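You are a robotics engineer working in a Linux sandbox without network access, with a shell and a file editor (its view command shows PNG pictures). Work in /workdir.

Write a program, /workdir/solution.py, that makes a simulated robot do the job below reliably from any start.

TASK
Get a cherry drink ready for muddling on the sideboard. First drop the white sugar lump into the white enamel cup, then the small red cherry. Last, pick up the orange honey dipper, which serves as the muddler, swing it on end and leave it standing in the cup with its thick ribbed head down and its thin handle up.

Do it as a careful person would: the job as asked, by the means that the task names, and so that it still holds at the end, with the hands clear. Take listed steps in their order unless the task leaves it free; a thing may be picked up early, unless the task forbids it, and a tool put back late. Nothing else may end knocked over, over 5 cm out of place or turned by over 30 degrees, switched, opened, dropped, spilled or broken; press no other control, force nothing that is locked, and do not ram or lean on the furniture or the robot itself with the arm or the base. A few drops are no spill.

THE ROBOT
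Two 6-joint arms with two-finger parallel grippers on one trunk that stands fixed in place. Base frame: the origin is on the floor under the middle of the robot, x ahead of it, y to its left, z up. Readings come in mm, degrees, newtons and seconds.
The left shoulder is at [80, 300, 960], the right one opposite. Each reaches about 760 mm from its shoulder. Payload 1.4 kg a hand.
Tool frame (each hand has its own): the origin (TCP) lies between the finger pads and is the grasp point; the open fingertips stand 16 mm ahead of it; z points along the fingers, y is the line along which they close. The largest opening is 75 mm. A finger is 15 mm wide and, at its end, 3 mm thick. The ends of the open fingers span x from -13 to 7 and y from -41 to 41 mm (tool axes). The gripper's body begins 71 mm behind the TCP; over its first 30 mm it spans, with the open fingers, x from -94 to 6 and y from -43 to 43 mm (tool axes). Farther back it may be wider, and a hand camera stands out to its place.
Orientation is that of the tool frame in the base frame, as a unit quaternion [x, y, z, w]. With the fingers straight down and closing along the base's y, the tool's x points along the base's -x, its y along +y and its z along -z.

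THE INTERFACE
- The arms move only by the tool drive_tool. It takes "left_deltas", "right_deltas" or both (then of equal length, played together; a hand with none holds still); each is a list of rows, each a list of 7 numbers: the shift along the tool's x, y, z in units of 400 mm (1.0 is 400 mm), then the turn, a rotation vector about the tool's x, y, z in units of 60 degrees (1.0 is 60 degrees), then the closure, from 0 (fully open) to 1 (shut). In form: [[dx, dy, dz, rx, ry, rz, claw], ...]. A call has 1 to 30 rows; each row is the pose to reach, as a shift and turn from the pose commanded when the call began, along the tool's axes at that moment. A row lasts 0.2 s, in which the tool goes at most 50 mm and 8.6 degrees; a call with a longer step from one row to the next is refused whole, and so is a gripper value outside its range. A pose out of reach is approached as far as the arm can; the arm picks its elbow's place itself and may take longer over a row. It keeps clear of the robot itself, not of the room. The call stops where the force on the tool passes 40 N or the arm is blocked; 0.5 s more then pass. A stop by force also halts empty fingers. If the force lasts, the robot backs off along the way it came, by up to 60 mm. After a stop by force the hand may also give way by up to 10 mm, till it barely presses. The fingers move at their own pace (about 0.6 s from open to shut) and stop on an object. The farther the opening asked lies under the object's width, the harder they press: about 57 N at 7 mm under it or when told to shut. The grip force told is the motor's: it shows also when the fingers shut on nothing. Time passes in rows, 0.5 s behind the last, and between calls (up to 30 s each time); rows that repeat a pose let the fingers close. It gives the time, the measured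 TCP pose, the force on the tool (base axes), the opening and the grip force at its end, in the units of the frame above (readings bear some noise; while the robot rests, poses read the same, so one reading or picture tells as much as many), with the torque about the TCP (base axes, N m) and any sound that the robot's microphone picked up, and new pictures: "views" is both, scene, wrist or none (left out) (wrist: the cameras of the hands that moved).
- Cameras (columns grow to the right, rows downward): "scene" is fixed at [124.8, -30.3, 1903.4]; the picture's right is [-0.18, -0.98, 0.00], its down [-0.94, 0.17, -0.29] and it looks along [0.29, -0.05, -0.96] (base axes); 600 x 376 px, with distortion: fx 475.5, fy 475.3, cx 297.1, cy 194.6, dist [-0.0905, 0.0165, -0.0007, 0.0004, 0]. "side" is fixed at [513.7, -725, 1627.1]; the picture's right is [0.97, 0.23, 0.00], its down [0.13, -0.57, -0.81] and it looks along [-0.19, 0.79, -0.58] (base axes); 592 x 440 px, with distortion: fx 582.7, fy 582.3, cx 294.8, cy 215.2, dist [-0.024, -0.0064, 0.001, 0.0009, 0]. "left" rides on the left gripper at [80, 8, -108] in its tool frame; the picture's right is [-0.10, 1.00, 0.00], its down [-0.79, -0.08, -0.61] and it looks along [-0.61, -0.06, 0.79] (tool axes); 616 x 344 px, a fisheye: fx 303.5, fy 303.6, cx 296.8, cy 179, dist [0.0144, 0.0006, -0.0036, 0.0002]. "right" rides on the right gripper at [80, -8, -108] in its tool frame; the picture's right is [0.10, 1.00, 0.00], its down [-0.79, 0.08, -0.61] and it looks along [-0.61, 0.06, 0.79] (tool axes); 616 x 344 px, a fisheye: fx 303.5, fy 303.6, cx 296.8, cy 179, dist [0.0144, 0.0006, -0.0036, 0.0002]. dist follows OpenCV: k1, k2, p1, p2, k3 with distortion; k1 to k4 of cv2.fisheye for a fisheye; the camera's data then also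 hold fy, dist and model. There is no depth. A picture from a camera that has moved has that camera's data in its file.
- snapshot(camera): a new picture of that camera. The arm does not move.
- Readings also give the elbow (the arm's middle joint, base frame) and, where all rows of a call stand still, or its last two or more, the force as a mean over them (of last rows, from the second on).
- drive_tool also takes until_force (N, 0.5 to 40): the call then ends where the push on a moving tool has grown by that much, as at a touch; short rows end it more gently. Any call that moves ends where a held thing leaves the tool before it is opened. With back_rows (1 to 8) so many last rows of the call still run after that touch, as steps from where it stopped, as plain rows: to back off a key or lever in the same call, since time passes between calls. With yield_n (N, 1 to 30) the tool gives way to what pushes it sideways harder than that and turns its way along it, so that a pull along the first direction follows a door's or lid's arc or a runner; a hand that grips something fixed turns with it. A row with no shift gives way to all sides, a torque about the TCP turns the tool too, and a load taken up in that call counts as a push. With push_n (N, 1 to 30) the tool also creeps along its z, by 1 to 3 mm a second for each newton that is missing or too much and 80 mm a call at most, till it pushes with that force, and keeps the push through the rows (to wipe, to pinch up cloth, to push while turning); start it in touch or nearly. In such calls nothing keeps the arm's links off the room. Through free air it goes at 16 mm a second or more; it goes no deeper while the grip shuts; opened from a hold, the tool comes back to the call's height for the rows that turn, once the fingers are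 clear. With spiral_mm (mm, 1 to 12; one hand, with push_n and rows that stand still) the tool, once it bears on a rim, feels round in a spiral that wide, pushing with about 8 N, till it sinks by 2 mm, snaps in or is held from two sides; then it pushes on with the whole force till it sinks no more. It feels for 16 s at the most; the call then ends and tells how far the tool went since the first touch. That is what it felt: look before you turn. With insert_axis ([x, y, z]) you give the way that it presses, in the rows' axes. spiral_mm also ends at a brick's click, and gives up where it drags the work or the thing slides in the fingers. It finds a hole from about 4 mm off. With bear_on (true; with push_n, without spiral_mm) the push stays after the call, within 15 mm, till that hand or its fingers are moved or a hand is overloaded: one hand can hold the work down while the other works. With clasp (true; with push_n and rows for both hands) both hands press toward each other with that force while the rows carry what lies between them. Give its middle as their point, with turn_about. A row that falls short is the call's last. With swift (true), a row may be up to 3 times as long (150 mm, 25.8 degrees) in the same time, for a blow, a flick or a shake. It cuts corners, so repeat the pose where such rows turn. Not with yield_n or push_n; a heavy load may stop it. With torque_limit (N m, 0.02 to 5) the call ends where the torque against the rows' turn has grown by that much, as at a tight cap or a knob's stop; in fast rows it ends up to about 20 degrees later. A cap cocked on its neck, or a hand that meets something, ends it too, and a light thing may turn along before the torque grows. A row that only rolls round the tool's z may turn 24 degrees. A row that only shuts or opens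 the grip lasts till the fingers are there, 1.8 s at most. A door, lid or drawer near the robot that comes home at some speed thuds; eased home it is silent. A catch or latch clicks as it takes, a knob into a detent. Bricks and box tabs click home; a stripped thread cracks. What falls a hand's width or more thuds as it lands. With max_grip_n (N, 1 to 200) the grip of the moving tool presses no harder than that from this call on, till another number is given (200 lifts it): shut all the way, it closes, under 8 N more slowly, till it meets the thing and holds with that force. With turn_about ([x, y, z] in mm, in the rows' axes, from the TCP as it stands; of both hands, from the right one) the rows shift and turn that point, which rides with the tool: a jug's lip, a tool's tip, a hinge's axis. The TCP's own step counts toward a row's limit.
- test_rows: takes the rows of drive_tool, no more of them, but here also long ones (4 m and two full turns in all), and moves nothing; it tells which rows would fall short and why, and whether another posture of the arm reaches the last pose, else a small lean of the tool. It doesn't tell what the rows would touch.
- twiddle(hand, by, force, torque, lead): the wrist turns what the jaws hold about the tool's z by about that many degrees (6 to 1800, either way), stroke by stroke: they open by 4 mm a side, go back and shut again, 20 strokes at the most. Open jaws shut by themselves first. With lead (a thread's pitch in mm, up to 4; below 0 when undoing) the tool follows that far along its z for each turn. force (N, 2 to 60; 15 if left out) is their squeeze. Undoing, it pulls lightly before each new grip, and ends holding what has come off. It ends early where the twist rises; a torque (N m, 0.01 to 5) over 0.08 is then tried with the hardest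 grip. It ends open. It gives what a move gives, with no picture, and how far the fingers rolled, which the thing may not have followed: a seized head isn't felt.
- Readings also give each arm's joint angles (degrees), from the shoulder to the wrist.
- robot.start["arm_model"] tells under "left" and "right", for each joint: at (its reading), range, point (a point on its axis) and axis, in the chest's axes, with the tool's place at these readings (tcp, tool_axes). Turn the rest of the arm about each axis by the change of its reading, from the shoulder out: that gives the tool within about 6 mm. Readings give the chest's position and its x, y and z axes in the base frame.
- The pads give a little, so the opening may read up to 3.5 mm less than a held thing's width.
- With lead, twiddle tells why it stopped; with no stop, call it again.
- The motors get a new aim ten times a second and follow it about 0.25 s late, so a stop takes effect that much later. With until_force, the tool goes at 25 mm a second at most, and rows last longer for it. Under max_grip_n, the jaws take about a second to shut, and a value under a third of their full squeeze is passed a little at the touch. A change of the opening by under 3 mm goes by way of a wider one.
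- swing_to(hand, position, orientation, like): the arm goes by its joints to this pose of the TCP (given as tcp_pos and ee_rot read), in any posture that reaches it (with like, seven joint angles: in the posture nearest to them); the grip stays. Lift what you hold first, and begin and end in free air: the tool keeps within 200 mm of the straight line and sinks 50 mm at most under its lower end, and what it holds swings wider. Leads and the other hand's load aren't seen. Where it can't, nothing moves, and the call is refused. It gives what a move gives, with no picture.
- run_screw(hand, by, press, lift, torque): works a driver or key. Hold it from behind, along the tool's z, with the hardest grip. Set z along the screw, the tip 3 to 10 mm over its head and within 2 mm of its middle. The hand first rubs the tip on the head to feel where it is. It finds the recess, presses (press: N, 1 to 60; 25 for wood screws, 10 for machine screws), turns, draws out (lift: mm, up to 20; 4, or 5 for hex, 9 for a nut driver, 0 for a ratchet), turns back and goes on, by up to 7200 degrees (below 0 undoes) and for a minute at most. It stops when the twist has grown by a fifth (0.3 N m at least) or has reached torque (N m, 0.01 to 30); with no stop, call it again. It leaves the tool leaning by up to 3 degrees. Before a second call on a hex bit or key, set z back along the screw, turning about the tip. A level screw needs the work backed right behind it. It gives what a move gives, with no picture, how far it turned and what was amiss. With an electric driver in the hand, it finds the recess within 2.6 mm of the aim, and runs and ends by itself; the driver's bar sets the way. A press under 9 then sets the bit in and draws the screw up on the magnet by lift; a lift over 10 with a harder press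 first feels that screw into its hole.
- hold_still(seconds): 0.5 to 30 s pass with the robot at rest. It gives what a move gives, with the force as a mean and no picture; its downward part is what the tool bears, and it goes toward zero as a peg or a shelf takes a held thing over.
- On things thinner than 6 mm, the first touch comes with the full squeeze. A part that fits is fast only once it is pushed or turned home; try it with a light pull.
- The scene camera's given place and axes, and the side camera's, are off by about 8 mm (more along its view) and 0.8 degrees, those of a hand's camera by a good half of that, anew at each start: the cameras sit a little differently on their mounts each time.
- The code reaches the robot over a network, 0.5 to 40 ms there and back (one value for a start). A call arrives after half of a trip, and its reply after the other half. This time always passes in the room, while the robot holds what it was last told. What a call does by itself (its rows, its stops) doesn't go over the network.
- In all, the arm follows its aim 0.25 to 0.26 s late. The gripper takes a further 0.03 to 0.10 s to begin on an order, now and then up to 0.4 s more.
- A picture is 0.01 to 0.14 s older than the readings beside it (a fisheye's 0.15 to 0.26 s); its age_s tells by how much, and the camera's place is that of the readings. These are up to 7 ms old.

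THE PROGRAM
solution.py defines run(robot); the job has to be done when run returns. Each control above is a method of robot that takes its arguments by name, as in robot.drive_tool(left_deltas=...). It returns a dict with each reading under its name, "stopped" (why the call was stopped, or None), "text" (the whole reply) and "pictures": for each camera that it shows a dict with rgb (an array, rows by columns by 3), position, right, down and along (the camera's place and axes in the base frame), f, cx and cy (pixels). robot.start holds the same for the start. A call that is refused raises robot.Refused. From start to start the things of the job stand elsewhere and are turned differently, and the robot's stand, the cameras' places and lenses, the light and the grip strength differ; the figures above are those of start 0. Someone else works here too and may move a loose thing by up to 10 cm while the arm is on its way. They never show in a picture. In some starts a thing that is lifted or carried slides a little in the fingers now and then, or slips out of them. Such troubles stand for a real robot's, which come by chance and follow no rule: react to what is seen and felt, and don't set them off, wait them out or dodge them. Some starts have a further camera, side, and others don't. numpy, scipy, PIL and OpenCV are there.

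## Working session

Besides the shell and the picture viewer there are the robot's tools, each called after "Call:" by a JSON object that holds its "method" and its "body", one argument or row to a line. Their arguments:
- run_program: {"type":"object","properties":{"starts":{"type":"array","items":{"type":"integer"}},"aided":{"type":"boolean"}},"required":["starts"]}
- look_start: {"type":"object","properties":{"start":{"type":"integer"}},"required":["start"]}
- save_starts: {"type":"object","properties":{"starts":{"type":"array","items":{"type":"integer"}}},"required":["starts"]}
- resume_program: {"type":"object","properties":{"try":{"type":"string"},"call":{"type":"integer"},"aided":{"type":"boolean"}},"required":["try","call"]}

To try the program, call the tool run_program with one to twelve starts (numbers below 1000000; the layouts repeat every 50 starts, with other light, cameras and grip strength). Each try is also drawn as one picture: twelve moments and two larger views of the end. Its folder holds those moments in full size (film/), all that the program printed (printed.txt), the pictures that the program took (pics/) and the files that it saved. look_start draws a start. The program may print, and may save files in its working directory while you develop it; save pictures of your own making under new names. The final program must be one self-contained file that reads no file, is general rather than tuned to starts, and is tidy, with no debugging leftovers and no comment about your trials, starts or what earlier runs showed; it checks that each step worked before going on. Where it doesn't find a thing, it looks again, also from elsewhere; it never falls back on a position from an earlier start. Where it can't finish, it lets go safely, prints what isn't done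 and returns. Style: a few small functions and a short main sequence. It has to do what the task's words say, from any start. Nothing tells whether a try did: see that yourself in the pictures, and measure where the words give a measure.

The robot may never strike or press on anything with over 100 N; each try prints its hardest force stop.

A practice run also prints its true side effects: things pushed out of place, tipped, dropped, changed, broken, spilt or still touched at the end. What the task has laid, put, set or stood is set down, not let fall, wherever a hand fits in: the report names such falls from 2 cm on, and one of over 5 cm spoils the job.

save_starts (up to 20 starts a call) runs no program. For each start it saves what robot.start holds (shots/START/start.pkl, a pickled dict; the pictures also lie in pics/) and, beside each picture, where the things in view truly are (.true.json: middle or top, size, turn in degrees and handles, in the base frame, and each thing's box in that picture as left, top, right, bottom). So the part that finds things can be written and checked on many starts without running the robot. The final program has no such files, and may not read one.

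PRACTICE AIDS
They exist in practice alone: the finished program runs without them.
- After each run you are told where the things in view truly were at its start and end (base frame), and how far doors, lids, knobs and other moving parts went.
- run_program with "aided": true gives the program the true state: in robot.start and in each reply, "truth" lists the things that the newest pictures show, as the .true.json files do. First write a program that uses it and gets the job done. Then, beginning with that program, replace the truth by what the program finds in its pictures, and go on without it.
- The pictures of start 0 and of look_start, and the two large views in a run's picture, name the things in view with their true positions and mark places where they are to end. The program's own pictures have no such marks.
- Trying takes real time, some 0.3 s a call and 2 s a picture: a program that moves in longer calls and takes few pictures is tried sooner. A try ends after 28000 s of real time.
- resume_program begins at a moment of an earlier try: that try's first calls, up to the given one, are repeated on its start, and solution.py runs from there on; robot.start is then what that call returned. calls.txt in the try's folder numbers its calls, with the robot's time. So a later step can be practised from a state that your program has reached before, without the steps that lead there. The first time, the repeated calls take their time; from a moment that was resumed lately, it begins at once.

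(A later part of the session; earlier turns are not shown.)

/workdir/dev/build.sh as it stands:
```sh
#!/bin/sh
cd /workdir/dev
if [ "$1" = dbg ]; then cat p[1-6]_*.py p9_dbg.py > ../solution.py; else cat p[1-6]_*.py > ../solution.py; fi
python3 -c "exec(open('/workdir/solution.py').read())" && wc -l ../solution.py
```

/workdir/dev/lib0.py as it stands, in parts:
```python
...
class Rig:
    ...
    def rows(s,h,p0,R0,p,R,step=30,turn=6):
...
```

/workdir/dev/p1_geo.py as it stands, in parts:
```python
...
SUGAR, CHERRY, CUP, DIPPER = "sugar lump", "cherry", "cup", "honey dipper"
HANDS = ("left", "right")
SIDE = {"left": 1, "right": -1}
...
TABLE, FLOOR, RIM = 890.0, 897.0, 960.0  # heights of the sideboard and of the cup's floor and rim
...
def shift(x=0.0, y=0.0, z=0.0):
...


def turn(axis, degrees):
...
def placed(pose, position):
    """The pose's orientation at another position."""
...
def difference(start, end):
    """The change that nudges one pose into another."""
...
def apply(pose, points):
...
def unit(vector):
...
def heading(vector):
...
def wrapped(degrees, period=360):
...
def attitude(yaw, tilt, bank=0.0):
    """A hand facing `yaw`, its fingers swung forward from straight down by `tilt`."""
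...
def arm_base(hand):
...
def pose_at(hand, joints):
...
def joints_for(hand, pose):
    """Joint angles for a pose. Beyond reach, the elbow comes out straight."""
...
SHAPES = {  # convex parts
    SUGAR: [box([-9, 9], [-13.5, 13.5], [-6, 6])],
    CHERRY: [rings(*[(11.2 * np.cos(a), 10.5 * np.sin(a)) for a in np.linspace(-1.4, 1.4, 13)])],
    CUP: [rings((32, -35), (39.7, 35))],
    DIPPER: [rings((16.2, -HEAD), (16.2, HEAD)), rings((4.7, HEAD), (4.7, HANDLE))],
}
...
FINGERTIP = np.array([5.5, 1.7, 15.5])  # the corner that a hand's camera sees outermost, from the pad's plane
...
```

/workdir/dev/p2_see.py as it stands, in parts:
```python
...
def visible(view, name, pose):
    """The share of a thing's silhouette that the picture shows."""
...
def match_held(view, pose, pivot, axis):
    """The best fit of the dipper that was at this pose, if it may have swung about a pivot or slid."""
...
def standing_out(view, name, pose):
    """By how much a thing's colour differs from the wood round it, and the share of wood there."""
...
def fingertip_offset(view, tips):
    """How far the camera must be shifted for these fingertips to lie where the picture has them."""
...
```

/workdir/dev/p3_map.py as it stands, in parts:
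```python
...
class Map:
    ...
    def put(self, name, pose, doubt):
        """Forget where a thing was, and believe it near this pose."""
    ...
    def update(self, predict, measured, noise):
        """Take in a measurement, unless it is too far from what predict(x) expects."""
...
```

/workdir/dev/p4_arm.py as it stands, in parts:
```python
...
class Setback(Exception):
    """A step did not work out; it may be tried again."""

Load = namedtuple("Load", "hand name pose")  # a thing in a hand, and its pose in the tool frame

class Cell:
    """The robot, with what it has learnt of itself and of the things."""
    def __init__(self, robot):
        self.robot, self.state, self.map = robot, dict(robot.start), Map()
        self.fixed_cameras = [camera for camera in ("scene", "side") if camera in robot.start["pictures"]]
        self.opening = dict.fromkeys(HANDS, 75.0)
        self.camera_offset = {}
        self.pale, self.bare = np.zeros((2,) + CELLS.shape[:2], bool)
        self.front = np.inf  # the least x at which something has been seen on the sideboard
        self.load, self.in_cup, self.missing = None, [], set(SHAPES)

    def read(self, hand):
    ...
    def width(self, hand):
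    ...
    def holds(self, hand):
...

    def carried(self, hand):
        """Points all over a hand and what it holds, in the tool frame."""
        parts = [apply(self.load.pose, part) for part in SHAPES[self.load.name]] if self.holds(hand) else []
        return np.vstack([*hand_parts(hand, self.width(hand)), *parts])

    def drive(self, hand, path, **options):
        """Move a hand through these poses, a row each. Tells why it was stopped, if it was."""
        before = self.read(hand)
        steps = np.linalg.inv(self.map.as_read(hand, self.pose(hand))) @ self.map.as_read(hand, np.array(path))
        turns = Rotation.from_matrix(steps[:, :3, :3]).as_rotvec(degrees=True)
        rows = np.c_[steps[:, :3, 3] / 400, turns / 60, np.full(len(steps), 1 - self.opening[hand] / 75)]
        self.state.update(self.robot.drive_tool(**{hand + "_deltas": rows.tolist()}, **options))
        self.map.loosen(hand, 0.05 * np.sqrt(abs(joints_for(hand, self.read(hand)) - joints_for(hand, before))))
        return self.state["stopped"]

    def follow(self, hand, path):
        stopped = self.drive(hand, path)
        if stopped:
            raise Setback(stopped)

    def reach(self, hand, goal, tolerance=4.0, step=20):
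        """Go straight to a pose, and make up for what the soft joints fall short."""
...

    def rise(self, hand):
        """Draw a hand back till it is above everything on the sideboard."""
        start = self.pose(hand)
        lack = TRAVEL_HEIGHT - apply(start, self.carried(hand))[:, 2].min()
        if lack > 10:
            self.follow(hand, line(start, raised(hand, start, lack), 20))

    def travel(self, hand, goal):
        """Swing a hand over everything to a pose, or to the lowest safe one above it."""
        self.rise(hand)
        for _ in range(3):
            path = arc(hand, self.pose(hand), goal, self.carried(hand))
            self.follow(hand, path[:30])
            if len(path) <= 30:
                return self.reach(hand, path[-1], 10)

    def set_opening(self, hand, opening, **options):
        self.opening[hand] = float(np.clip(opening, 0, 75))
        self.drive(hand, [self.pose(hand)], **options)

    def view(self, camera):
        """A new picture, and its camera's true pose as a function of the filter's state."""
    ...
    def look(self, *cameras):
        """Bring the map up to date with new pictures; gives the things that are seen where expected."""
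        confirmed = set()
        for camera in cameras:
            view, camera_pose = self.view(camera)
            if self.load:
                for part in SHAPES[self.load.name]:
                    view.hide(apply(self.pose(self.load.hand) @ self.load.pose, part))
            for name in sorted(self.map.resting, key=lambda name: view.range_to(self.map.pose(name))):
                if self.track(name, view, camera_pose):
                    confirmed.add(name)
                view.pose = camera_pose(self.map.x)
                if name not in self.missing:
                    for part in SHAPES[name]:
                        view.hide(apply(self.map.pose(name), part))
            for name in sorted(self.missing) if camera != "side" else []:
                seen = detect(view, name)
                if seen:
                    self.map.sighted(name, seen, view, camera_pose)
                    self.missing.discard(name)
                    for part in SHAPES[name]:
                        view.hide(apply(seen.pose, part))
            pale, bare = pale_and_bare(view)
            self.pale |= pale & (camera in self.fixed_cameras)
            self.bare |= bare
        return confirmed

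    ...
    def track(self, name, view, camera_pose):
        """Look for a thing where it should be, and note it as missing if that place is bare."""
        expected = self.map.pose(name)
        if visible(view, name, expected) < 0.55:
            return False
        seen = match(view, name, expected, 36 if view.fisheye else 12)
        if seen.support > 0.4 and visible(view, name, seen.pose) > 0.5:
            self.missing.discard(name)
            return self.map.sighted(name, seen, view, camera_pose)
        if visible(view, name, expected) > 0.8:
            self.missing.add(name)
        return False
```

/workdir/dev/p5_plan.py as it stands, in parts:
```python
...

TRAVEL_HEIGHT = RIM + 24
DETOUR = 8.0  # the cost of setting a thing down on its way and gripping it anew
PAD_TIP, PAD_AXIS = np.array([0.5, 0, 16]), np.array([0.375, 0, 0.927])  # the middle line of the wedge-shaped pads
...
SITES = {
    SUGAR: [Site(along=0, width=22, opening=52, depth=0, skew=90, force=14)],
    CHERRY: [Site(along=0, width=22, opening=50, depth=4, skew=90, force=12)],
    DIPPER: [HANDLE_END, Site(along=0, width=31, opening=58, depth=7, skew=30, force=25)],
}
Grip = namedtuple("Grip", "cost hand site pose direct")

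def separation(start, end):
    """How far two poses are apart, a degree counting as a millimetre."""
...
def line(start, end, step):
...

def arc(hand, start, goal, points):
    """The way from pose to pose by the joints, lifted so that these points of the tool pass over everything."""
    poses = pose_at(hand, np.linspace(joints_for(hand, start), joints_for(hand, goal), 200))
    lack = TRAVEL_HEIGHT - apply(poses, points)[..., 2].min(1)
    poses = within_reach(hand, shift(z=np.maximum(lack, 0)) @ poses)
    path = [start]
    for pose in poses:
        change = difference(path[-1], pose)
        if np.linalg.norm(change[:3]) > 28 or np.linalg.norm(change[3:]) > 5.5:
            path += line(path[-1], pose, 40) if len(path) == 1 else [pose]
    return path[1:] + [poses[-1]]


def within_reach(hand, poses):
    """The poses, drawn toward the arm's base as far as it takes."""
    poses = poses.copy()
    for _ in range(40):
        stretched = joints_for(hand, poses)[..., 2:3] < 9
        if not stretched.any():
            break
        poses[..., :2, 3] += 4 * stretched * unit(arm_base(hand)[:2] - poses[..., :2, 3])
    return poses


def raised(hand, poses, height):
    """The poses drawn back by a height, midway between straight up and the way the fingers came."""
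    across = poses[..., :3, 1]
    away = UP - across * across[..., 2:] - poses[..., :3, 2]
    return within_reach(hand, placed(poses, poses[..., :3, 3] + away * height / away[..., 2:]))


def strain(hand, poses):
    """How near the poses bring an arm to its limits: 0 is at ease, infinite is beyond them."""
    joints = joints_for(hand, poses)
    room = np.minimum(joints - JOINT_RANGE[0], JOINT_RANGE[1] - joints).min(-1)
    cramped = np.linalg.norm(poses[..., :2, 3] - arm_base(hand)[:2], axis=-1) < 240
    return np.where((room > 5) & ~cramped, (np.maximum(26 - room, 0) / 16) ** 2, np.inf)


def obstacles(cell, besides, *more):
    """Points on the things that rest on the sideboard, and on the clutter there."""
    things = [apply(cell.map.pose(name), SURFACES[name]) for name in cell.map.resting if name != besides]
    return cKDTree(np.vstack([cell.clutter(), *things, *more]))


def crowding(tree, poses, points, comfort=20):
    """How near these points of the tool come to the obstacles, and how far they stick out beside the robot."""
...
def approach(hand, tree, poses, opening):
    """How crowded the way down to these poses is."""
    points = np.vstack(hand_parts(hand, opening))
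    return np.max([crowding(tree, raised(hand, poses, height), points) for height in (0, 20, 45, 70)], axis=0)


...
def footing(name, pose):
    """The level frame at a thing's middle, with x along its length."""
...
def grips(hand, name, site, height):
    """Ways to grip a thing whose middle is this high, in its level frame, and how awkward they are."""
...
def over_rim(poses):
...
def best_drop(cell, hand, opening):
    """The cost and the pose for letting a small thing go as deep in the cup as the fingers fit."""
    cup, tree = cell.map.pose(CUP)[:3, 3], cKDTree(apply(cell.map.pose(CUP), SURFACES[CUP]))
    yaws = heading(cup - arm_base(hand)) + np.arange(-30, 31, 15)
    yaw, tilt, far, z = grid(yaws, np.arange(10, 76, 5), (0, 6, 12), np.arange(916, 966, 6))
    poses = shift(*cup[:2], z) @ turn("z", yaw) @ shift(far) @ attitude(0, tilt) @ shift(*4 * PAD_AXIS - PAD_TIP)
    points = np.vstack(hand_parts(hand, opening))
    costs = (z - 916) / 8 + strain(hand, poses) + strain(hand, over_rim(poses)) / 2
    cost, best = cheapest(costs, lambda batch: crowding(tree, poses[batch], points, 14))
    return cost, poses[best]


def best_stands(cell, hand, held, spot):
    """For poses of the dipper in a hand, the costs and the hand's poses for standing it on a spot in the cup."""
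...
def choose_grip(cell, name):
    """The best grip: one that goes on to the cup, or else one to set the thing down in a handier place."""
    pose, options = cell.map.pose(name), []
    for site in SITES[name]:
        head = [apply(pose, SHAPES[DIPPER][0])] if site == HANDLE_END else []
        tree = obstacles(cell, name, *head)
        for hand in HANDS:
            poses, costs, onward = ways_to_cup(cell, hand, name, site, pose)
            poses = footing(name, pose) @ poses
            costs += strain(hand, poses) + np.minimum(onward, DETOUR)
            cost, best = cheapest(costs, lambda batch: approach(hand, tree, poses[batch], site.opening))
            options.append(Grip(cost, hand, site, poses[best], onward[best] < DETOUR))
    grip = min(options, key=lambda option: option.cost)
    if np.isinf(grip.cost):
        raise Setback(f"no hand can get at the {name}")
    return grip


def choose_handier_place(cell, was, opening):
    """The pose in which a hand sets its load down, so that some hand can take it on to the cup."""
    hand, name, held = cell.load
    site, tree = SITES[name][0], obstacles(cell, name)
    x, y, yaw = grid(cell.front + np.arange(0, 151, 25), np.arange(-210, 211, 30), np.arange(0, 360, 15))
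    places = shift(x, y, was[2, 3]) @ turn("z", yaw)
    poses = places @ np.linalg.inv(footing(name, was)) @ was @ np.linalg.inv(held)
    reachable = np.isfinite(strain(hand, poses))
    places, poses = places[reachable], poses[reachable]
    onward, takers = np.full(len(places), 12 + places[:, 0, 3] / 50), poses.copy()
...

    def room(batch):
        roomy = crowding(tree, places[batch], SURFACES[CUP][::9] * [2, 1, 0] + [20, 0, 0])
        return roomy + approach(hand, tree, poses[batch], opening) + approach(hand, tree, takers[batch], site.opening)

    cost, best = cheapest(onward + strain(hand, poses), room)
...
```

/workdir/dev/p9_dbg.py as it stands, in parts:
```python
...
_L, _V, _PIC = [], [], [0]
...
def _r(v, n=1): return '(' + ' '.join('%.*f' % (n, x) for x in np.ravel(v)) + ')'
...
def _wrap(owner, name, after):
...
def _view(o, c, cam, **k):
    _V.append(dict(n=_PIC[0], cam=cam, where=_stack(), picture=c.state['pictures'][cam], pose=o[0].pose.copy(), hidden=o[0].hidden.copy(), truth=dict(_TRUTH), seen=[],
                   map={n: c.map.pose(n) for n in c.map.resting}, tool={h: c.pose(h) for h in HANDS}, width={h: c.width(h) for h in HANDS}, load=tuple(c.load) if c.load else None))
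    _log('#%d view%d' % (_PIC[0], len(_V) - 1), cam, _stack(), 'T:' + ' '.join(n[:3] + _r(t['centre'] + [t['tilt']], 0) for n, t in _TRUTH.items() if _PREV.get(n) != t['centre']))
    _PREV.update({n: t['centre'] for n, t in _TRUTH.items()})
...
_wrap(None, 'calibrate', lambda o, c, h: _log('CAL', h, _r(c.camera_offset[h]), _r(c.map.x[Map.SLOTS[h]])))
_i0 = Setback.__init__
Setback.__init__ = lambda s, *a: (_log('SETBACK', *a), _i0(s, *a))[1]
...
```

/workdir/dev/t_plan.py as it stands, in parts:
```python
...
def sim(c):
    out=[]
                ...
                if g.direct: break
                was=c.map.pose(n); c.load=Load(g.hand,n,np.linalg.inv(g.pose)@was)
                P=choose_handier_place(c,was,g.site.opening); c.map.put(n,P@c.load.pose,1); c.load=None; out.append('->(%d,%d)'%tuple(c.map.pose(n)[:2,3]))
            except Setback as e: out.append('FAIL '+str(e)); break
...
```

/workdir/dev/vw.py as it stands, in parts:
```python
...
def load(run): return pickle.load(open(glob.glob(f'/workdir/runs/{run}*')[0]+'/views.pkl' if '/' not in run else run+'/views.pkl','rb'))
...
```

View /workdir/dev/a.jpg

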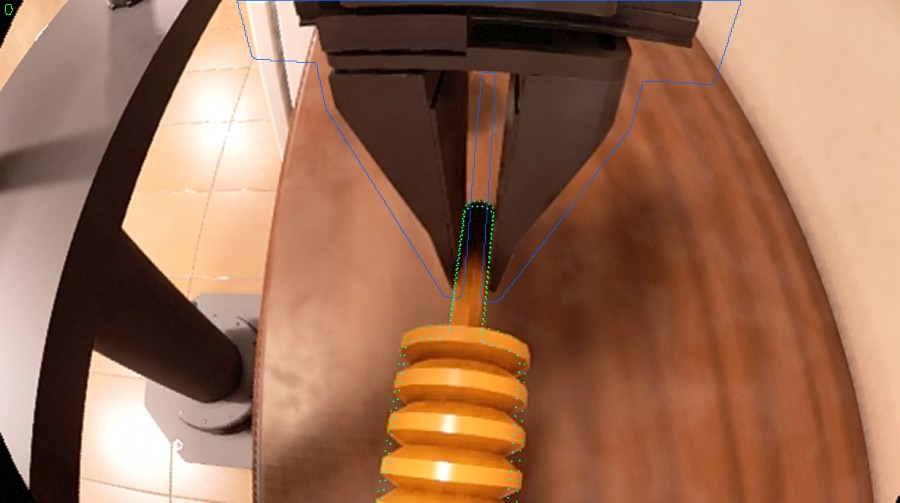

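```bash
cd /workdir && python3 - <<'EOF'
def sub(f,a,b):
    s=open(f).read(); assert s.count(a)==1,(f,a,s.count(a)); open(f,'w').write(s.replace(a,b))
def cut(f,a,b,new):
    s=open(f).read(); i=s.index(a); j=s.index(b,i) if b else len(s); open(f,'w').write(s[:i]+new+s[j:])
A='dev/p4_arm.py'
sub(A,'''Load = namedtuple("Load", "hand name pose")  # a thing in a hand, and its pose in the tool frame''',
'''Load = namedtuple("Load", "hand name pose grip")  # a thing in a hand, its pose in the tool frame, how it was taken''')
sub(A,'''        self.load, self.in_cup, self.missing = None, [], set(SHAPES)
''','''        self.ceiling = RIM + 24  # a hand travels above this height
        self.load, self.missing = None, set(SHAPES)
        self.in_cup = {}  # the things in the cup, and how far from its axis they are
''')
sub(A,'''        self.state.update(self.robot.drive_tool(**{hand + "_deltas": rows.tolist()}, **options))
''','''        try:
            self.state.update(self.robot.drive_tool(**{hand + "_deltas": rows.tolist()}, **options))
        except self.robot.Refused as refusal:
            raise Setback(refusal)
''')
sub(A,'''    def follow(self, hand, path):
        stopped = self.drive(hand, path)
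        if stopped:
            raise Setback(stopped)
''','''    def follow(self, hand, path, **options):
        stopped = self.drive(hand, path, **options)
        if stopped:
            raise Setback(stopped)
        if self.holds(hand) and not self.grips(hand, self.load.grip.site):
            raise Setback(f"the {self.load.name} has slipped out")
''')
sub(A,'''    def carried(self, hand):''','''    def grips(self, hand, site):
        return abs(self.width(hand) - site.width) < site.width / 2 + 1

    def carried(self, hand):''')
cut(A,'    def rise(self','    def set_opening','''    def rise(self, hand):
        """Lift a hand till it is above everything on the sideboard."""
        start = self.pose(hand)
        goal = lifted(hand, start, self.carried(hand), self.ceiling + 5)
        if goal[2, 3] > start[2, 3] + 15:
            self.follow(hand, line(start, goal, 20))

    def travel(self, hand, goal):
        """Swing a hand over everything to a pose, or to the lowest safe one above it."""
        self.rise(hand)
        for _ in range(3):
            path = arc(hand, self.pose(hand), goal, self.carried(hand), self.ceiling)
            self.follow(hand, path[:30])
            if len(path) <= 30:
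                return self.reach(hand, path[-1], 12)

''')
sub(A,'''            if self.load:
                for part in SHAPES[self.load.name]:
''','''            if self.holds(camera) and self.load.name == DIPPER:
                self.track_load(view)
            if self.load:
                for part in SHAPES[self.load.name]:
''')
sub(A,'''        if visible(view, name, expected) > 0.8:
            self.missing.add(name)
        return False
''','''        if visible(view, name, expected) > 0.8 and standing_out(view, name, expected)[1] > 0.7:
            self.missing.add(name)
        return False

    def track_load(self, view):
        """See how the dipper has swung or slid between the fingers."""
        tool = self.pose(self.load.hand)
        pose = tool @ self.load.pose
        seen = match_held(view, pose, apply(pose, [[0, 0, self.load.grip.site.along]])[0], tool[:3, 1])
        if seen.support > 0.3:
            self.load = self.load._replace(pose=np.linalg.inv(tool) @ seen.pose)
''')
P='dev/p5_plan.py'
sub(P,'TRAVEL_HEIGHT = RIM + 24\n','')
sub(P,'Grip = namedtuple("Grip", "cost hand site pose direct")','Grip = namedtuple("Grip", "cost hand site pose thing direct")  # the poses of the hand and of the thing it takes')
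cut(P,'def arc(','def raised(','''def within_reach(hand, poses):
    """The poses, with the fingers swung forward and drawn toward the arm's base as far as it takes."""
    for _ in range(60):
        base, _, elbow, pitch = np.moveaxis(joints_for(hand, poses)[..., :4], -1, 0)
        stretched, awkward = elbow < 12, (elbow < 12) | (pitch > 95)
        if not awkward.any():
            break
        swung = turn("z", base) @ turn("y", -1.0 * awkward) @ turn("z", -base) @ poses
        poses = placed(swung, poses[..., :3, 3] - 2 * stretched[..., None] * turn("z", base)[..., :3, 0])
    return poses


def lifted(hand, poses, points, height):
    """The nearest poses within reach that have these points of the tool above a height."""
    for _ in range(3):
        lack = height - apply(poses, points)[..., 2].min(-1)
        poses = within_reach(hand, shift(z=np.maximum(lack, 0)) @ poses)
    return poses


def arc(hand, start, goal, points, height):
    """The way from pose to pose by the joints, with these points of the tool kept above a height."""
    poses = pose_at(hand, np.linspace(joints_for(hand, start), joints_for(hand, goal), 200))
    poses, path = lifted(hand, poses, points, height), [start]
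    for pose in poses:
        change = difference(path[-1], pose)
        if np.linalg.norm(change[:3]) > 28 or np.linalg.norm(change[3:]) > 5.5:
            path += line(path[-1], pose, 40) if len(path) == 1 else [pose]
    return path[1:] + [poses[-1]]


''')
sub(P,'''    return np.max([crowding(tree, raised(hand, poses, height), points) for height in (0, 20, 45, 70)], axis=0)
''','''    way = [raised(hand, poses, height) for height in (0, 20, 45, 70, HOVER)]
    return np.max([crowding(tree, above, points) for above in way], axis=0) + strain(hand, way[-1]) / 10
''')
sub(P,'DETOUR = 8.0','HOVER = 92.0  # the height from which a hand comes down on a thing\nDETOUR = 8.0')
sub(P,'''    costs = (z - 916) / 8 + strain(hand, poses) + strain(hand, over_rim(poses)) / 2
''','''    costs = (z - 916) / 8 + (12 - far) / 12 + strain(hand, poses) + strain(hand, over_rim(poses)) / 2
''')
sub(P,'Grip(cost, hand, site, poses[best], onward[best] < DETOUR)','Grip(cost, hand, site, poses[best], pose, onward[best] < DETOUR)')
sub(P,'''def choose_handier_place(cell, was, opening):
    """The pose in which a hand sets its load down, so that some hand can take it on to the cup."""
    hand, name, held = cell.load
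    site, tree = SITES[name][0], obstacles(cell, name)
''','''def choose_handier_place(cell):
    """The pose in which a hand sets its load down, so that some hand can take it on to the cup."""
    hand, name, _, grip = cell.load
    site, tree, was = SITES[name][0], obstacles(cell, name), grip.thing
''')
sub(P,'''@ np.linalg.inv(footing(name, was)) @ was @ np.linalg.inv(held)''','''@ np.linalg.inv(footing(name, was)) @ grip.pose''')
sub(P,'''        return roomy + approach(hand, tree, poses[batch], opening) + approach(hand, tree, takers[batch], site.opening)
''','''        return roomy + approach(hand, tree, poses[batch], grip.site.opening) + approach(hand, tree, takers[batch], site.opening)
''')
EOF
cat > dev/p6_job.py <<'EOF'


# ---------------------------------------------------------------- the job

def park(cell, hand):
    """Take a hand out of the way; with a load it stays over the sideboard."""
    x, y = (cell.front + 10, 220) if cell.holds(hand) else (260, 300)
    home = within_reach(hand, shift(x, y * SIDE[hand], 1010) @ attitude(0, 0))
    if np.linalg.norm(cell.pose(hand)[:2, 3] - home[:2, 3]) > 30:
        cell.travel(hand, home)


def viewpoint(hand, point, swing=0, tilt=25, aside=0):
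    """A pose from which a hand's camera sees a point on the sideboard."""
    bearing = heading(point - arm_base(hand)) + swing
    pose = shift(*point[:2], 1005) @ turn("z", bearing) @ shift(-25 - tilt, aside) @ attitude(0, tilt)
    return within_reach(hand, pose)


def calibrate(cell, hand):
    """Find how a hand's camera sits from its fingertips against the wall, then let the map learn the arm."""
    offsets, cell.opening[hand] = [], 75
    for yaw, z in ((15, 1050), (30, 1070), (0, 1080), (40, 1100), (20, 1120)):
        cell.travel(hand, shift(450, 250 * SIDE[hand], z) @ attitude(-yaw * SIDE[hand], 58))
        tips = (FINGERTIP + [0, cell.width(hand) / 2, 0]) * [[1, 1, 1], [1, -1, 1]]
        offset = fingertip_offset(cell.view(hand)[0], apply(cell.pose(hand), tips))
        if offset is not None:
            offsets.append(offset @ cell.pose(hand)[:3, :3])
            if any(np.linalg.norm(offsets[-1] - other) < 1.5 for other in offsets[:-1]):
                break
    cell.camera_offset[hand] = offsets[-1] if offsets else np.zeros(3)
    middle = np.mean([cell.map.pose(name)[:3, 3] for name in cell.map.resting] or [(550, 0, TABLE)], axis=0)
    for swing, tilt in ((0, 30), (-35, 10), (35, 20)):
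        cell.travel(hand, viewpoint(hand, middle, swing * SIDE[hand], tilt) @ shift(z=-20))
        cell.look(hand)


def bring_in(cell, hand):
    park(cell, "left" if hand == "right" else "right")
    if hand not in cell.camera_offset:
        calibrate(cell, hand)


def search(cell, name):
    """Make sure that a thing is on the map, looking for it from more and more places."""
    if name in cell.missing:
        for hand in HANDS:
            park(cell, hand)
        cell.look(*cell.fixed_cameras)
    for hand in HANDS:
        for x, y in ((480, 200), (700, 220), (700, 0), (480, 0)):
            if name in cell.missing:
                bring_in(cell, hand)
                cell.travel(hand, viewpoint(hand, np.array([x, y * SIDE[hand], TABLE]), tilt=10))
                cell.look(hand)
    return name not in cell.missing


def followed(cell, name, grip):
    """A grip, shifted along with the thing since it was planned."""
    pose = cell.map.pose(name)
    now, then = footing(name, pose), footing(name, grip.thing)
    slip = (now - then)[:3] @ [grip.site.along, 0, 0, 1]
    turned = wrapped(heading(now[:3, 0]) - heading(then[:3, 0]), 360 if name == DIPPER else 180)
    if name in cell.missing or np.linalg.norm(slip) > 15 or abs(turned) > 15:
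        raise Setback(f"the {name} is not where it was")
    goal = shift(*slip) @ grip.pose
    if np.isinf(approach(grip.hand, obstacles(cell, name), goal, grip.site.opening)):
        raise Setback(f"the way to the {name} is no longer clear")
    return grip._replace(pose=goal, thing=pose)


def pick_up(cell, name):
    bring_in(cell, choose_grip(cell, name).hand)
    plan = choose_grip(cell, name)
    hand, site = plan.hand, plan.site
    bring_in(cell, hand)
    cell.opening[hand] = site.opening
    cell.travel(hand, raised(hand, plan.pose, HOVER))
    cell.look(*cell.fixed_cameras, hand)
    for height in (48, 20, 8):
        cell.reach(hand, raised(hand, followed(cell, name, plan).pose, height), 3 + height / 12)
        cell.look(hand)
    grip = followed(cell, name, plan)
    cell.reach(hand, grip.pose, 2)
    cell.set_opening(hand, 0, max_grip_n=site.force)
    if not cell.grips(hand, site):
        raise Setback(f"the fingers missed the {name}")
    cell.load = Load(hand, name, np.linalg.inv(grip.pose) @ grip.thing, grip)
    del cell.map.resting[name]
    cell.rise(hand)


def let_go(cell, opening):
    hand, cell.load = cell.load.hand, None
    cell.set_opening(hand, opening)


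def set_down(cell):
    """Put the load where it can be gripped better."""
    hand, name, _, grip = cell.load
    goal = choose_handier_place(cell)
    cell.travel(hand, raised(hand, goal, HOVER))
    cell.look(*cell.fixed_cameras)
    if np.isinf(approach(hand, obstacles(cell, name), goal, grip.site.opening)):
        raise Setback(f"the place for the {name} is no longer clear")
    for height in (40, 10, 0):
        cell.reach(hand, raised(hand, goal, height), 2 + height / 5)
    cell.map.put(name, placed(cell.pose(hand), cell.pose(hand)[:3, 3]) @ np.linalg.inv(grip.pose) @ grip.thing, 10)
    let_go(cell, grip.site.opening)
    cell.rise(hand)
    cell.missing.add(name)


def sight_cup(cell, tilt):
    hand, cup = cell.load.hand, cell.map.pose(CUP)[:3, 3]
    cell.travel(hand, viewpoint(hand, cup, tilt=tilt, aside=-65 * np.sign(cup[1])))
    if CUP not in cell.look(*cell.fixed_cameras, hand):
        cell.missing.add(CUP)
        raise Setback("the cup is not where it was")


def check_cup(cell, place):
    cell.look(*cell.fixed_cameras, cell.load.hand)
    if CUP in cell.missing or np.linalg.norm(cell.map.pose(CUP)[:3, 3] - place) > 15:
        raise Setback("the cup has been moved")


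def drop_in(cell):
    hand, name, held, _ = cell.load
    sight_cup(cell, 25)
    opening, cup = cell.width(hand) + 10, cell.map.pose(CUP)[:3, 3]
    cost, goal = best_drop(cell, hand, opening)
    if np.isinf(cost):
        return set_down(cell)
    cell.travel(hand, over_rim(goal))
    check_cup(cell, cup)
    goal = shift(*cell.map.pose(CUP)[:3, 3] - cup) @ goal
    cell.reach(hand, over_rim(goal), 3)
    cell.reach(hand, goal, 3, 10)
    cell.in_cup[name] = (cell.pose(hand) @ held - cell.map.pose(CUP))[:2, 3]
    let_go(cell, opening)
    cell.view(hand)
    cell.reach(hand, over_rim(goal), 10, 10)
    cell.rise(hand)


def stand_in(cell):
    hand, name = cell.load[:2]
    sight_cup(cell, 35)
    cup, aside = cell.map.pose(CUP)[:3, 3], -9 * unit(np.sum(list(cell.in_cup.values()), axis=0))
    for _ in range(2):
        (cost,), (goal,) = best_stands(cell, hand, cell.load.pose[None], cell.map.pose(CUP)[:2, 3] + aside)
        if np.isinf(cost):
            return set_down(cell)
        gate = shift(*-aside, RIM + 14 - FLOOR) @ goal
        if separation(cell.pose(hand), gate) > 30:
            cell.travel(hand, gate)
        cell.reach(hand, gate, 3)
        check_cup(cell, cup)
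    cell.reach(hand, shift(z=38) @ goal, 3, 10)
    cell.view(hand)
    down = -cell.pose(hand)[2, :3]
    cell.follow(hand, [cell.pose(hand)] * 20, push_n=2, insert_axis=down.tolist())
    cell.view("scene")
    cell.in_cup[name], cell.ceiling = aside, cell.ceiling + 50
    let_go(cell, 50)
    cell.view(hand)
    start = cell.pose(hand)
    cell.follow(hand, line(start, within_reach(hand, shift(z=20) @ start @ shift(z=-45)), 10))
    cell.view(hand)
    cell.rise(hand)


def recover(cell):
    """After a setback, see what is still held, and lift the hands clear."""
    cell.state.update(cell.robot.hold_still(seconds=1.5))
    if cell.load and not cell.grips(cell.load.hand, cell.load.grip.site):
        cell.missing.add(cell.load.name)
        cell.load = None
    for hand in HANDS:
        if not cell.holds(hand) and cell.opening[hand] == 0:
            cell.set_opening(hand, cell.width(hand) + 15)
        cell.rise(hand)


def put_in_cup(cell, name):
    troubled = False
    for _ in range(10):
        try:
            if troubled:
                recover(cell)
            troubled = False
            if not (search(cell, CUP) and search(cell, name)):
                return False
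            if not cell.load:
                pick_up(cell, name)
            if not cell.load.grip.direct:
                set_down(cell)
            else:
                (stand_in if name == DIPPER else drop_in)(cell)
            if name in cell.in_cup:
                return True
        except Setback as setback:
            print(f"{name}: {setback}")
            troubled = True
    return False


def run(robot):
    cell = Cell(robot)
    for hand in HANDS:
        cell.follow(hand, line(cell.pose(hand), shift(z=max(1010 - cell.pose(hand)[2, 3], 0)) @ cell.pose(hand), 30))
    search(cell, CUP)
    cell.front = min(cell.map.pose(name)[0, 3] for name in cell.map.resting)
    for name in (SUGAR, CHERRY, DIPPER):
        if not put_in_cup(cell, name):
            print(f"Not done: the {name} is not in the cup.")
            break
        cell.look("scene")
    for hand in HANDS:
        park(cell, hand)
    cell.look(*cell.fixed_cameras)
EOF
python3 - <<'EOF'
s=open('/workdir/dev/t_plan.py').read()
s=s.replace("c.load=Load(g.hand,n,np.linalg.inv(g.pose)@was)","c.load=Load(g.hand,n,np.linalg.inv(g.pose)@was,g)").replace("choose_handier_place(c,was,g.site.opening)","choose_handier_place(c)")
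open('/workdir/dev/t_plan.py','w').write(s)
s=open('/workdir/dev/p9_dbg.py').read()
s=s.replace("load=tuple(c.load) if c.load else None","load=tuple(c.load)[:3] if c.load else None")
s=s.replace("_i0 = Setback","""def _tl(o, c, view):
    H = c.load.pose; W = c.pose(c.load.hand) @ H; _V[-1]['load'] = tuple(c.load)[:3]
    _L[-1] += ' | HELD ang %.1f grip%s world%s tilt %.0f' % (np.degrees(np.arctan2(-H[2, 2], -H[0, 2])), _r(apply(H, [[0, 0, c.load.grip.site.along]])), _r(W[:3, 3], 0), np.degrees(np.arcsin(W[2, 2])))
_wrap(Cell, 'track_load', _tl)
_i0 = Setback""")
s=s.replace("_r(t['centre'] + [t['tilt']], 0)","_r(t['centre'] + [t['tilt'], t['foot_top_z'][0]], 0)")
open('/workdir/dev/p9_dbg.py','w').write(s)
EOF
python3 dev/t_plan.py 2>&1 | cut -c1-200 | awk '{$2="";$3=""; print}' | grep -n -E "FAIL|c[3-7]\.|c1[0-9]\." ; dev/build.sh dbg
```

```text
2:1   l c2.2 t52 b0 e109 | l c6.7 t52 b8 e26 | r*0 c8.5 t44 b-5 e31 ->(462,149) l c1.2 t-8 b-5 e76 | 2.2s
10:9   l c2.3 t20 b0 e82 | r c1.9 t44 b0 e27 | FAIL no hand can get at the honey dipper | 1.9s
13:12   l c1.9 t20 b0 e86 | l c2.6 t52 b0 e77 | r c3.2 t-24 b20 e118 | 1.6s
15:14   l c1.9 t24 b0 e62 | l c2.1 t36 b0 e37 | r*61 c10.7 t4 b20 e22 ->(495,-89) r c0.7 t-12 b10 e57 | 2.4s
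17:16   l c1.5 t20 b0 e74 | l c1.9 t40 b0 e45 | r*61 c10.7 t24 b-30 e26 ->(454,119) l c0.6 t-12 b-5 e79 | 3.9s
19:18   l c1.7 t20 b0 e55 | l c4.0 t40 b0 e27 | r c5.3 t-4 b-40 e10 | 1.5s
27:26   l c4.6 t48 b0 e26 | l c1.5 t20 b0 e68 | r c1.6 t-12 b-15 e23 | 1.7s
33:32   l c3.0 t44 b0 e30 | l c2.3 t32 b0 e30 | r*0 c8.0 t24 b0 e58 ->(536,-60) l c1.3 t-8 b-25 e26 | 2.8s
34:33   r c2.0 t36 b0 e35 | l c2.1 t28 b0 e29 | l c6.0 t-16 b40 e12 | 1.6s
38:37   l c1.9 t32 b0 e45 | l c2.0 t36 b0 e33 | l c4.5 t-4 b40 e17 | 1.5s
39:38   l c1.8 t20 b0 e62 | l c1.6 t28 b0 e38 | r c3.6 t36 b-15 e82 | 1.4s
1142 ../solution.py
```

Call:
{"method": "run_program", "body": {
  "starts": [3,4],
  "aided": true
}}

```text
start 3: the program ran to its end; ended at 361 s after 335 calls; force stops 0; side effects: must cup tipped; must cup was pushed out of place; picture: runs/008_start3/film.png
truly, at the start (base frame, mm): sugar lump middle [385.0, 140.0, 896.0], turned 50.0 degrees; enamel cup middle [445.0, 40.0, 925.0], turned 7.0 degrees; cherry middle [532.0, 119.0, 900.0], turned 45.0 degrees; honey dipper middle [454.0, -194.0, 906.0], turned 80.0 degrees; boiled potato middle [436.0, -340.0, 913.0], turned 72.0 degrees; boiled potato dish middle [496.0, -340.0, 902.0], turned -90.0 degrees; boiled potato middle [496.0, -340.0, 913.0], turned 99.0 degrees; right sideboard drawer middle [488.0, -320.0, 774.0], slid to 0.0 (shut 0.0, open 256.0); left sideboard drawer middle [488.0, 220.0, 774.0], slid to 0.0 (shut 0.0, open 256.0); boiled potato middle [556.0, -340.0, 913.0], turned 81.0 degrees; ricer saucer middle [513.0, -490.0, 910.0], turned -90.0 degrees; potato ricer middle [529.0, -490.0, 983.0], turned -90.0 degrees
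truly, at the end (base frame, mm): enamel cup middle [430.0, 51.0, 925.0], turned 54.0 degrees; honey dipper middle [367.0, -103.0, 906.0], turned -83.0 degrees; boiled potato middle [436.0, -340.0, 913.0], turned 72.0 degrees; boiled potato middle [496.0, -340.0, 913.0], turned 99.0 degrees; boiled potato dish middle [496.0, -340.0, 902.0], turned -90.0 degrees; boiled potato middle [556.0, -340.0, 913.0], turned 81.0 degrees; ricer saucer middle [513.0, -490.0, 910.0], turned -90.0 degrees; left sideboard drawer middle [488.0, 220.0, 774.0], slid to 0.0 (shut 0.0, open 256.0); right sideboard drawer middle [488.0, -320.0, 774.0], slid to 0.0 (shut 0.0, open 256.0); potato ricer middle [529.0, -490.0, 983.0], turned -90.0 degrees; potato ricer lever middle [621.0, -490.0, 1211.0], turned to 98.0 degrees (shut 0.0, open 98.0)
truly, parts that move: right sideboard drawer slides from 0 (shut) to 256 (open) mm: 0 at the start, 0 to 0 on the way, 0 at the end; left sideboard drawer slides from 0 (shut) to 256 (open) mm: 0 at the start, 0 to 0 on the way, 0 at the end; potato ricer lever turns from 0 (shut) to 98 (open) degrees: 98 at the start, 98 to 98 on the way, 98 at the end; nutmeg drawer slides from 0 (shut) to 98 (open) mm: 0 at the start, 0 to 0 on the way, 0 at the end; cinnamon drawer slides from 0 (shut) to 98 (open) mm: 0 at the start, 0 to 0 on the way, 0 at the end; bay leaf drawer slides from 0 (shut) to 98 (open) mm: 0 at the start, 0 to 0 on the way, 0 at the end; vanilla drawer slides from 0 (shut) to 98 (open) mm: 0 at the start, 0 to 0 on the way, 0 at the end; star anise drawer slides from 0 (shut) to 98 (open) mm: 0 at the start, 0 to 0 on the way, 0 at the end
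honey dipper: the right hand does not get to its place

start 4: the program ran to its end; ended at 340 s after 333 calls; force stops 0; side effects: none; picture: runs/008_start4/film.png
truly, at the start (base frame, mm): sugar lump middle [433.0, 185.0, 896.0], turned 124.0 degrees; enamel cup middle [591.0, 80.0, 925.0], turned -114.0 degrees; cherry middle [533.0, 260.0, 900.0], turned 127.0 degrees; honey dipper middle [643.0, -32.0, 906.0], turned 8.0 degrees; boiled potato middle [436.0, -290.0, 913.0], turned 72.0 degrees; boiled potato dish middle [496.0, -290.0, 902.0], turned -90.0 degrees; boiled potato middle [496.0, -290.0, 913.0], turned 99.0 degrees; right sideboard drawer middle [488.0, -270.0, 774.0], slid to 0.0 (shut 0.0, open 256.0); left sideboard drawer middle [488.0, 270.0, 774.0], slid to 0.0 (shut 0.0, open 256.0); ricer saucer middle [513.0, -440.0, 910.0], turned -90.0 degrees; boiled potato middle [556.0, -290.0, 913.0], turned 81.0 degrees; potato ricer middle [529.0, -440.0, 983.0], turned -90.0 degrees
truly, at the end (base frame, mm): sugar lump middle [553.0, 50.0, 900.0], turned 84.0 degrees; enamel cup middle [564.0, 44.0, 925.0], turned -119.0 degrees; cherry middle [579.0, 48.0, 904.0], turned -54.0 degrees; honey dipper middle [490.0, 93.0, 940.0], turned -122.0 degrees; boiled potato middle [436.0, -290.0, 913.0], turned 72.0 degrees; boiled potato middle [496.0, -290.0, 913.0], turned 99.0 degrees; boiled potato dish middle [496.0, -290.0, 902.0], turned -90.0 degrees; ricer saucer middle [513.0, -440.0, 910.0], turned -90.0 degrees; boiled potato middle [556.0, -290.0, 913.0], turned 81.0 degrees; right sideboard drawer middle [488.0, -270.0, 774.0], slid to 0.0 (shut 0.0, open 256.0); potato ricer middle [529.0, -440.0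, 983.0], turned -90.0 degrees; left sideboard drawer middle [488.0, 270.0, 774.0], slid to 0.0 (shut 0.0, open 256.0); potato ricer lever middle [621.0, -440.0, 1211.0], turned to 98.0 degrees (shut 0.0, open 98.0)
truly, parts that move: right sideboard drawer slides from 0 (shut) to 256 (open) mm: 0 at the start, 0 to 0 on the way, 0 at the end; left sideboard drawer slides from 0 (shut) to 256 (open) mm: 0 at the start, 0 to 0 on the way, 0 at the end; potato ricer lever turns from 0 (shut) to 98 (open) degrees: 98 at the start, 98 to 98 on the way, 98 at the end; bay leaf drawer slides from 0 (shut) to 98 (open) mm: 0 at the start, 0 to 0 on the way, 0 at the end; nutmeg drawer slides from 0 (shut) to 98 (open) mm: 0 at the start, 0 to 0 on the way, 0 at the end; dried chilli drawer slides from 0 (shut) to 98 (open) mm: 0 at the start, 0 to 0 on the way, 0 at the end; cinnamon drawer slides from 0 (shut) to 98 (open) mm: 0 at the start, 0 to 0 on the way, 0 at the end; star anise drawer slides from 0 (shut) to 98 (open) mm: 0 at the start, 0 to 0 on the way, 0 at the end
sugar lump: the sugar lump is not where it was
honey dipper: the cup has been moved
honey dipper: the left hand does not get to its place
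honey dipper: the cup is not where it was
```

```bash
cd /workdir && awk '/PLAN honey/{f=1} f' runs/008_start3/log.txt | grep -v -E "calibrate|CAL|park" | cut -c1-250 | head -75
```

```text
PLAN honey dipper right direct 61 cost 0.8 tilt -8 bank -10 (28 39 57 82 12 -51)
PLAN honey dipper right direct 61 cost 0.8 tilt -8 bank -10 (28 38 57 81 12 -51)
#110 t113 travel<pick_up r n17 at (446 -153 1016) err (-0.9 0.7 5.9 0.7 -0.9 -0.6) low 105.7 F (-8 -5 -5) w 28.0 0.1  
#111 view40 scene look<pick_up T: | cup e0.5 s0.94
#112 view41 side look<pick_up T: | hon e2.4 s0.82
#114 view42 right look<pick_up T: | hon e1.8 s0.84
#115 t116 reach<pick_up r n3 at (456 -159 964) err (1.4 0.0 5.3 0.0 -0.7 0.3) low 54.8 F (4 2 2) w 28.0 0.0  
#117 view43 right look<pick_up T: | hon e2.4 s0.77
#118 t118 reach<pick_up r n2 at (456 -163 928) err (-0.4 -0.4 -2.7 -0.3 0.3 -0.1) low 18.9 F (3 2 2) w 28.0 0.1  
#120 view44 right look<pick_up T: | hon e2.9 s0.78
#121 t120 reach<pick_up r n1 at (455 -165 914) err (-1.8 -0.2 -4.7 -0.0 0.9 -0.3) low 5.1 F (2 2 0) w 28.0 0.2  
#122 t121 reach<pick_up r n1 at (457 -165 915) err (-0.3 -0.5 -3.0 -0.2 0.6 0.3) low 5.9 F (3 1 -0) w 28.0 0.1  
#123 t122 reach<pick_up r n1 at (458 -165 916) err (0.6 -0.5 -2.3 -0.3 0.0 -0.1) low 6.6 F (8 5 1) w 28.0 0.0  
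#125 view45 right look<pick_up T: | hon e1.8 s0.60
#126 t124 reach<pick_up r n1 at (459 -165 913) err (0.4 0.8 2.3 0.1 -0.1 -0.0) low 3.9 F (6 4 -0) w 28.0 0.1  
#127 t124 reach<pick_up r n1 at (459 -164 912) err (0.1 1.0 0.4 0.1 -0.1 -0.0) low 2.5 F (3 3 1) w 28.0 0.1  
#128 t126 set_opening<pick_up r n1 at (459 -165 911) err (-0.6 -0.7 -0.5 0.1 -0.2 0.0) low 3.6 F (1 0 0) w 9.2 36.6 {'max_grip_n': 40} 
#129 t128 rise<pick_up r n6 at (458 -166 1015) err (-0.3 -1.1 -1.7 -0.1 0.0 -0.1) low 97.4 F (-6 -3 -4) w 9.2 35.9  
#130 t130 travel<sight_cup<stand_in r n11 at (444 -54 1057) err (1.1 -2.1 0.7 -0.7 -0.0 -0.2) low 95.1 F (4 2 2) w 9.2 36.7  
#131 view46 scene look<sight_cup<stand_in T:hon(427 -68 1030 37 986) | cup e1.2 s0.88
#132 view47 side look<sight_cup<stand_in T:
#134 view48 right look<sight_cup<stand_in T: | HELD ang 41.1 grip(-10.5 6.2 7.4) world(439 -51 997) tilt 76 | cup e6.5 s0.98
#135 t133 rise<travel<stand_in r n2 at (442 -56 1084) err (-0.8 -0.9 6.1 0.6 -1.0 0.1) low 105.2 F (-6 -5 -6) w 9.2 36.1  
#136 t135 travel<stand_in r n10 at (430 31 1071) err (-2.6 0.7 2.6 0.3 0.8 0.6) low 96.2 F (-1 -1 1) w 9.2 36.6  
#137 t136 reach<stand_in r n1 at (433 32 1047) err (0.0 1.5 -11.5 -0.9 0.9 -0.1) low 71.9 F (2 4 1) w 9.2 35.9  
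#138 t137 reach<stand_in r n1 at (434 32 1054) err (0.8 0.7 -1.3 0.2 -0.2 -0.0) low 80.4 F (5 7 2) w 9.2 37.0  
#139 t138 reach<stand_in r n1 at (434 31 1055) err (0.7 0.0 -1.9 -0.1 0.1 -0.2) low 81.3 F (1 1 -4) w 9.2 36.5  
#140 view49 scene look<check_cup<stand_in T:hon(417 36 1025 53 975)
#141 view50 side look<check_cup<stand_in T: | cup e0.5 s0.98
#143 view51 right look<check_cup<stand_in T: | HELD ang 30.1 grip(-16.1 6.9 11.6) world(441 39 1000) tilt 79
#144 t140 reach<stand_in r n3 at (427 31 1059) err (0.3 -1.0 5.9 0.1 -0.2 0.2) low 89.9 F (2 2 2) w 9.2 36.3  
#145 t141 reach<stand_in r n1 at (426 32 1054) err (-0.5 0.3 -0.3 0.1 -0.1 0.1) low 84.9 F (-0 -1 0) w 9.2 36.5  
#146 view52 scene look<check_cup<stand_in T:hon(417 37 1021 64 969)
#147 view53 side look<check_cup<stand_in T: | cup e0.4 s0.95
#149 view54 right look<check_cup<stand_in T: | HELD ang 98.6 grip(-9.9 17.2 13.5) world(501 40 1033) tilt 21
#150 t144 reach<stand_in r n5 at (422 33 1044) err (3.8 -3.4 29.6 1.0 -4.2 -1.0) low 113.1 F (-2 -3 6) w 9.2 36.1  
   SHORT ["right joints allow a turn about the tool's z of: [70.0, -170.0]"] (57 24 62 55 56 46) (56 27 63 56 53 47) [57.3, 23.6, 0.0, 76.4, 38.7, 145.3, 47.5]
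#151 t145 reach<stand_in r n3 at (423 34 1042) err (3.6 -2.5 22.2 1.1 -3.0 -1.2) low 112.6 F (-4 -6 8) w 9.2 36.6  
   SHORT ["right joints allow a turn about the tool's z of: [60.0, -170.0]"] (57 25 62 55 56 47) (56 26 63 56 53 47) [57.1, 23.9, 0.0, 76.1, 39.2, 145.0, 48.3]
#152 t146 reach<stand_in r n3 at (424 35 1041) err (4.5 -1.5 21.0 1.2 -3.2 -0.9) low 110.7 F (-3 -4 13) w 9.3 36.0  
   SHORT ["right joints allow a turn about the tool's z of: [60.0, -170.0]"] (56 25 62 55 55 46) (56 26 63 56 53 47) [57.1, 24.0, 0.0, 76.4, 38.3, 144.9, 48.0]
#153 t147 reach<stand_in r n2 at (407 41 970) err (-13.2 5.1 -54.8 -2.1 7.1 2.2) low 25.1 F (-0 -1 1) w 9.2 35.8  
   SHORT ["right joints allow a turn about the tool's z of: [60.0, -170.0]"] (57 29 66 56 49 48) (56 26 63 55 54 47) [57.3, 28.4, 0.0, 80.3, 39.3, 138.1, 49.8]
#154 t149 reach<stand_in r n3 at (407 39 974) err (-7.0 0.2 -22.5 -1.5 4.1 1.0) low 27.8 F (-3 -4 -4) w 9.0 40.2  
   SHORT ["right joints allow a turn about the tool's z of: [60.0, -170.0]"] (56 29 65 58 48 48) (57 28 64 56 51 48) [57.0, 28.5, 0.0, 78.8, 41.5, 137.7, 49.8]
SETBACK the right hand does not get to its place
#156 t152 rise<recover r n4 at (408 39 1053) err (-0.1 -1.0 8.5 1.1 -0.9 -0.0) low 109.0 F (-2 -4 -2) w 9.0 40.2  
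#157 t155 travel<sight_cup<stand_in r n11 at (443 -51 1059) err (-0.2 1.2 -4.6 -0.9 0.2 -0.7) low 88.3 F (6 4 4) w 9.0 40.3  
#158 view55 scene look<sight_cup<stand_in T:sug(450 35 912 88 895) cup(429 51 925 84 875) che(447 59 906 44 891) hon(421 -64 1046 20 1013) | cup e27.4 s0.47 NEW(418 44)
#159 view56 side look<sight_cup<stand_in T: | cup e17.0 s0.71
#161 view57 right look<sight_cup<stand_in T: | HELD ang 28.0 grip(-23.6 8.0 12.7) world(433 -42 1008) tilt 62 | cup e17.8 s0.45
#162 t161 travel<set_down<stand_in r n19 at (327 -117 1048) err (1.7 -0.3 1.2 1.0 -0.2 0.1) low 94.5 F (3 2 3) w 9.0 40.2  
#163 view58 scene look<set_down<stand_in T:hon(350 -144 1052 24 1016) | cup e7.8 s0.46
#164 view59 side look<set_down<stand_in T: | cup e6.1 s0.45
#165 t163 reach<set_down<stand_in r n5 at (332 -114 956) err (-2.2 -1.1 5.5 0.0 -0.5 0.5) low 3.9 F (-0 -0 2) w 9.0 40.3  
#166 t164 reach<set_down<stand_in r n2 at (339 -110 922) err (0.2 0.6 1.4 0.1 -0.2 -0.1) low -30.4 F (-0 0 2) w 9.0 40.4  
#167 t164 reach<set_down<stand_in r n1 at (341 -111 910) err (-0.1 -0.9 -0.9 -0.2 0.0 -0.1) low -42.7 F (-5 -1 2) w 9.0 39.6  
#168 t165 set_opening<let_go<set_down r n1 at (341 -111 910) err (0.3 0.3 0.3 0.1 -0.0 0.0) low 0.9 F (-3 -1 0) w 28.5 0.0  
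#169 t167 rise<set_down<stand_in r n5 at (344 -112 998) err (2.4 -1.6 -10.6 -1.0 0.9 -0.1) low 88.8 F (-2 -2 -3) w 28.5 0.1  
#171 view60 scene look<search T:hon(380 -144 906 0 890) | hon e20.5 s1.00 | cup e7.2 s0.47
#172 view61 side look<search T: | hon e2.2 s0.81 | cup e6.8 s0.48
PLAN honey dipper right direct 61 cost 0.5 tilt -12 bank -5 (44 12 97 66 12 -90)
PLAN honey dipper right direct 61 cost 0.5 tilt -12 bank -5 (44 12 97 66 12 -90)
#173 t179 travel<pick_up r n24 at (340 -126 1002) err (-2.2 -3.0 -0.6 0.4 0.4 -1.3) low 93.5 F (-2 -4 -2) w 28.5 0.0  
#174 view62 scene look<pick_up T: | cup e4.6 s0.59
#175 view63 side look<pick_up T: | hon e0.9 s0.74 | cup e6.2 s0.45
#177 view64 right look<pick_up T: | hon e13.1 s0.70
   MISSING {'cup'}
#178 t182 reach<pick_up r n3 at (348 -121 963) err (2.1 2.5 4.7 0.6 -0.6 0.2) low 54.6 F (1 -0 2) w 28.5 0.0  
#180 view65 right look<pick_up T: | hon e1.0 s0.75
   MISSING {'cup'}
#181 t184 reach<pick_up r n2 at (351 -121 930) err (-0.8 1.3 -0.3 -0.1 0.1 0.5) low 21.8 F (1 2 1) w 28.5 0.0  
#183 view66 right look<pick_up T: | hon e1.9 s0.54
   MISSING {'cup'}
#184 t186 reach<pick_up r n1 at (354 -124 918) err (0.4 -1.5 0.3 -0.3 0.1 0.0) low 10.4 F (1 2 2) w 28.5 0.1  
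```

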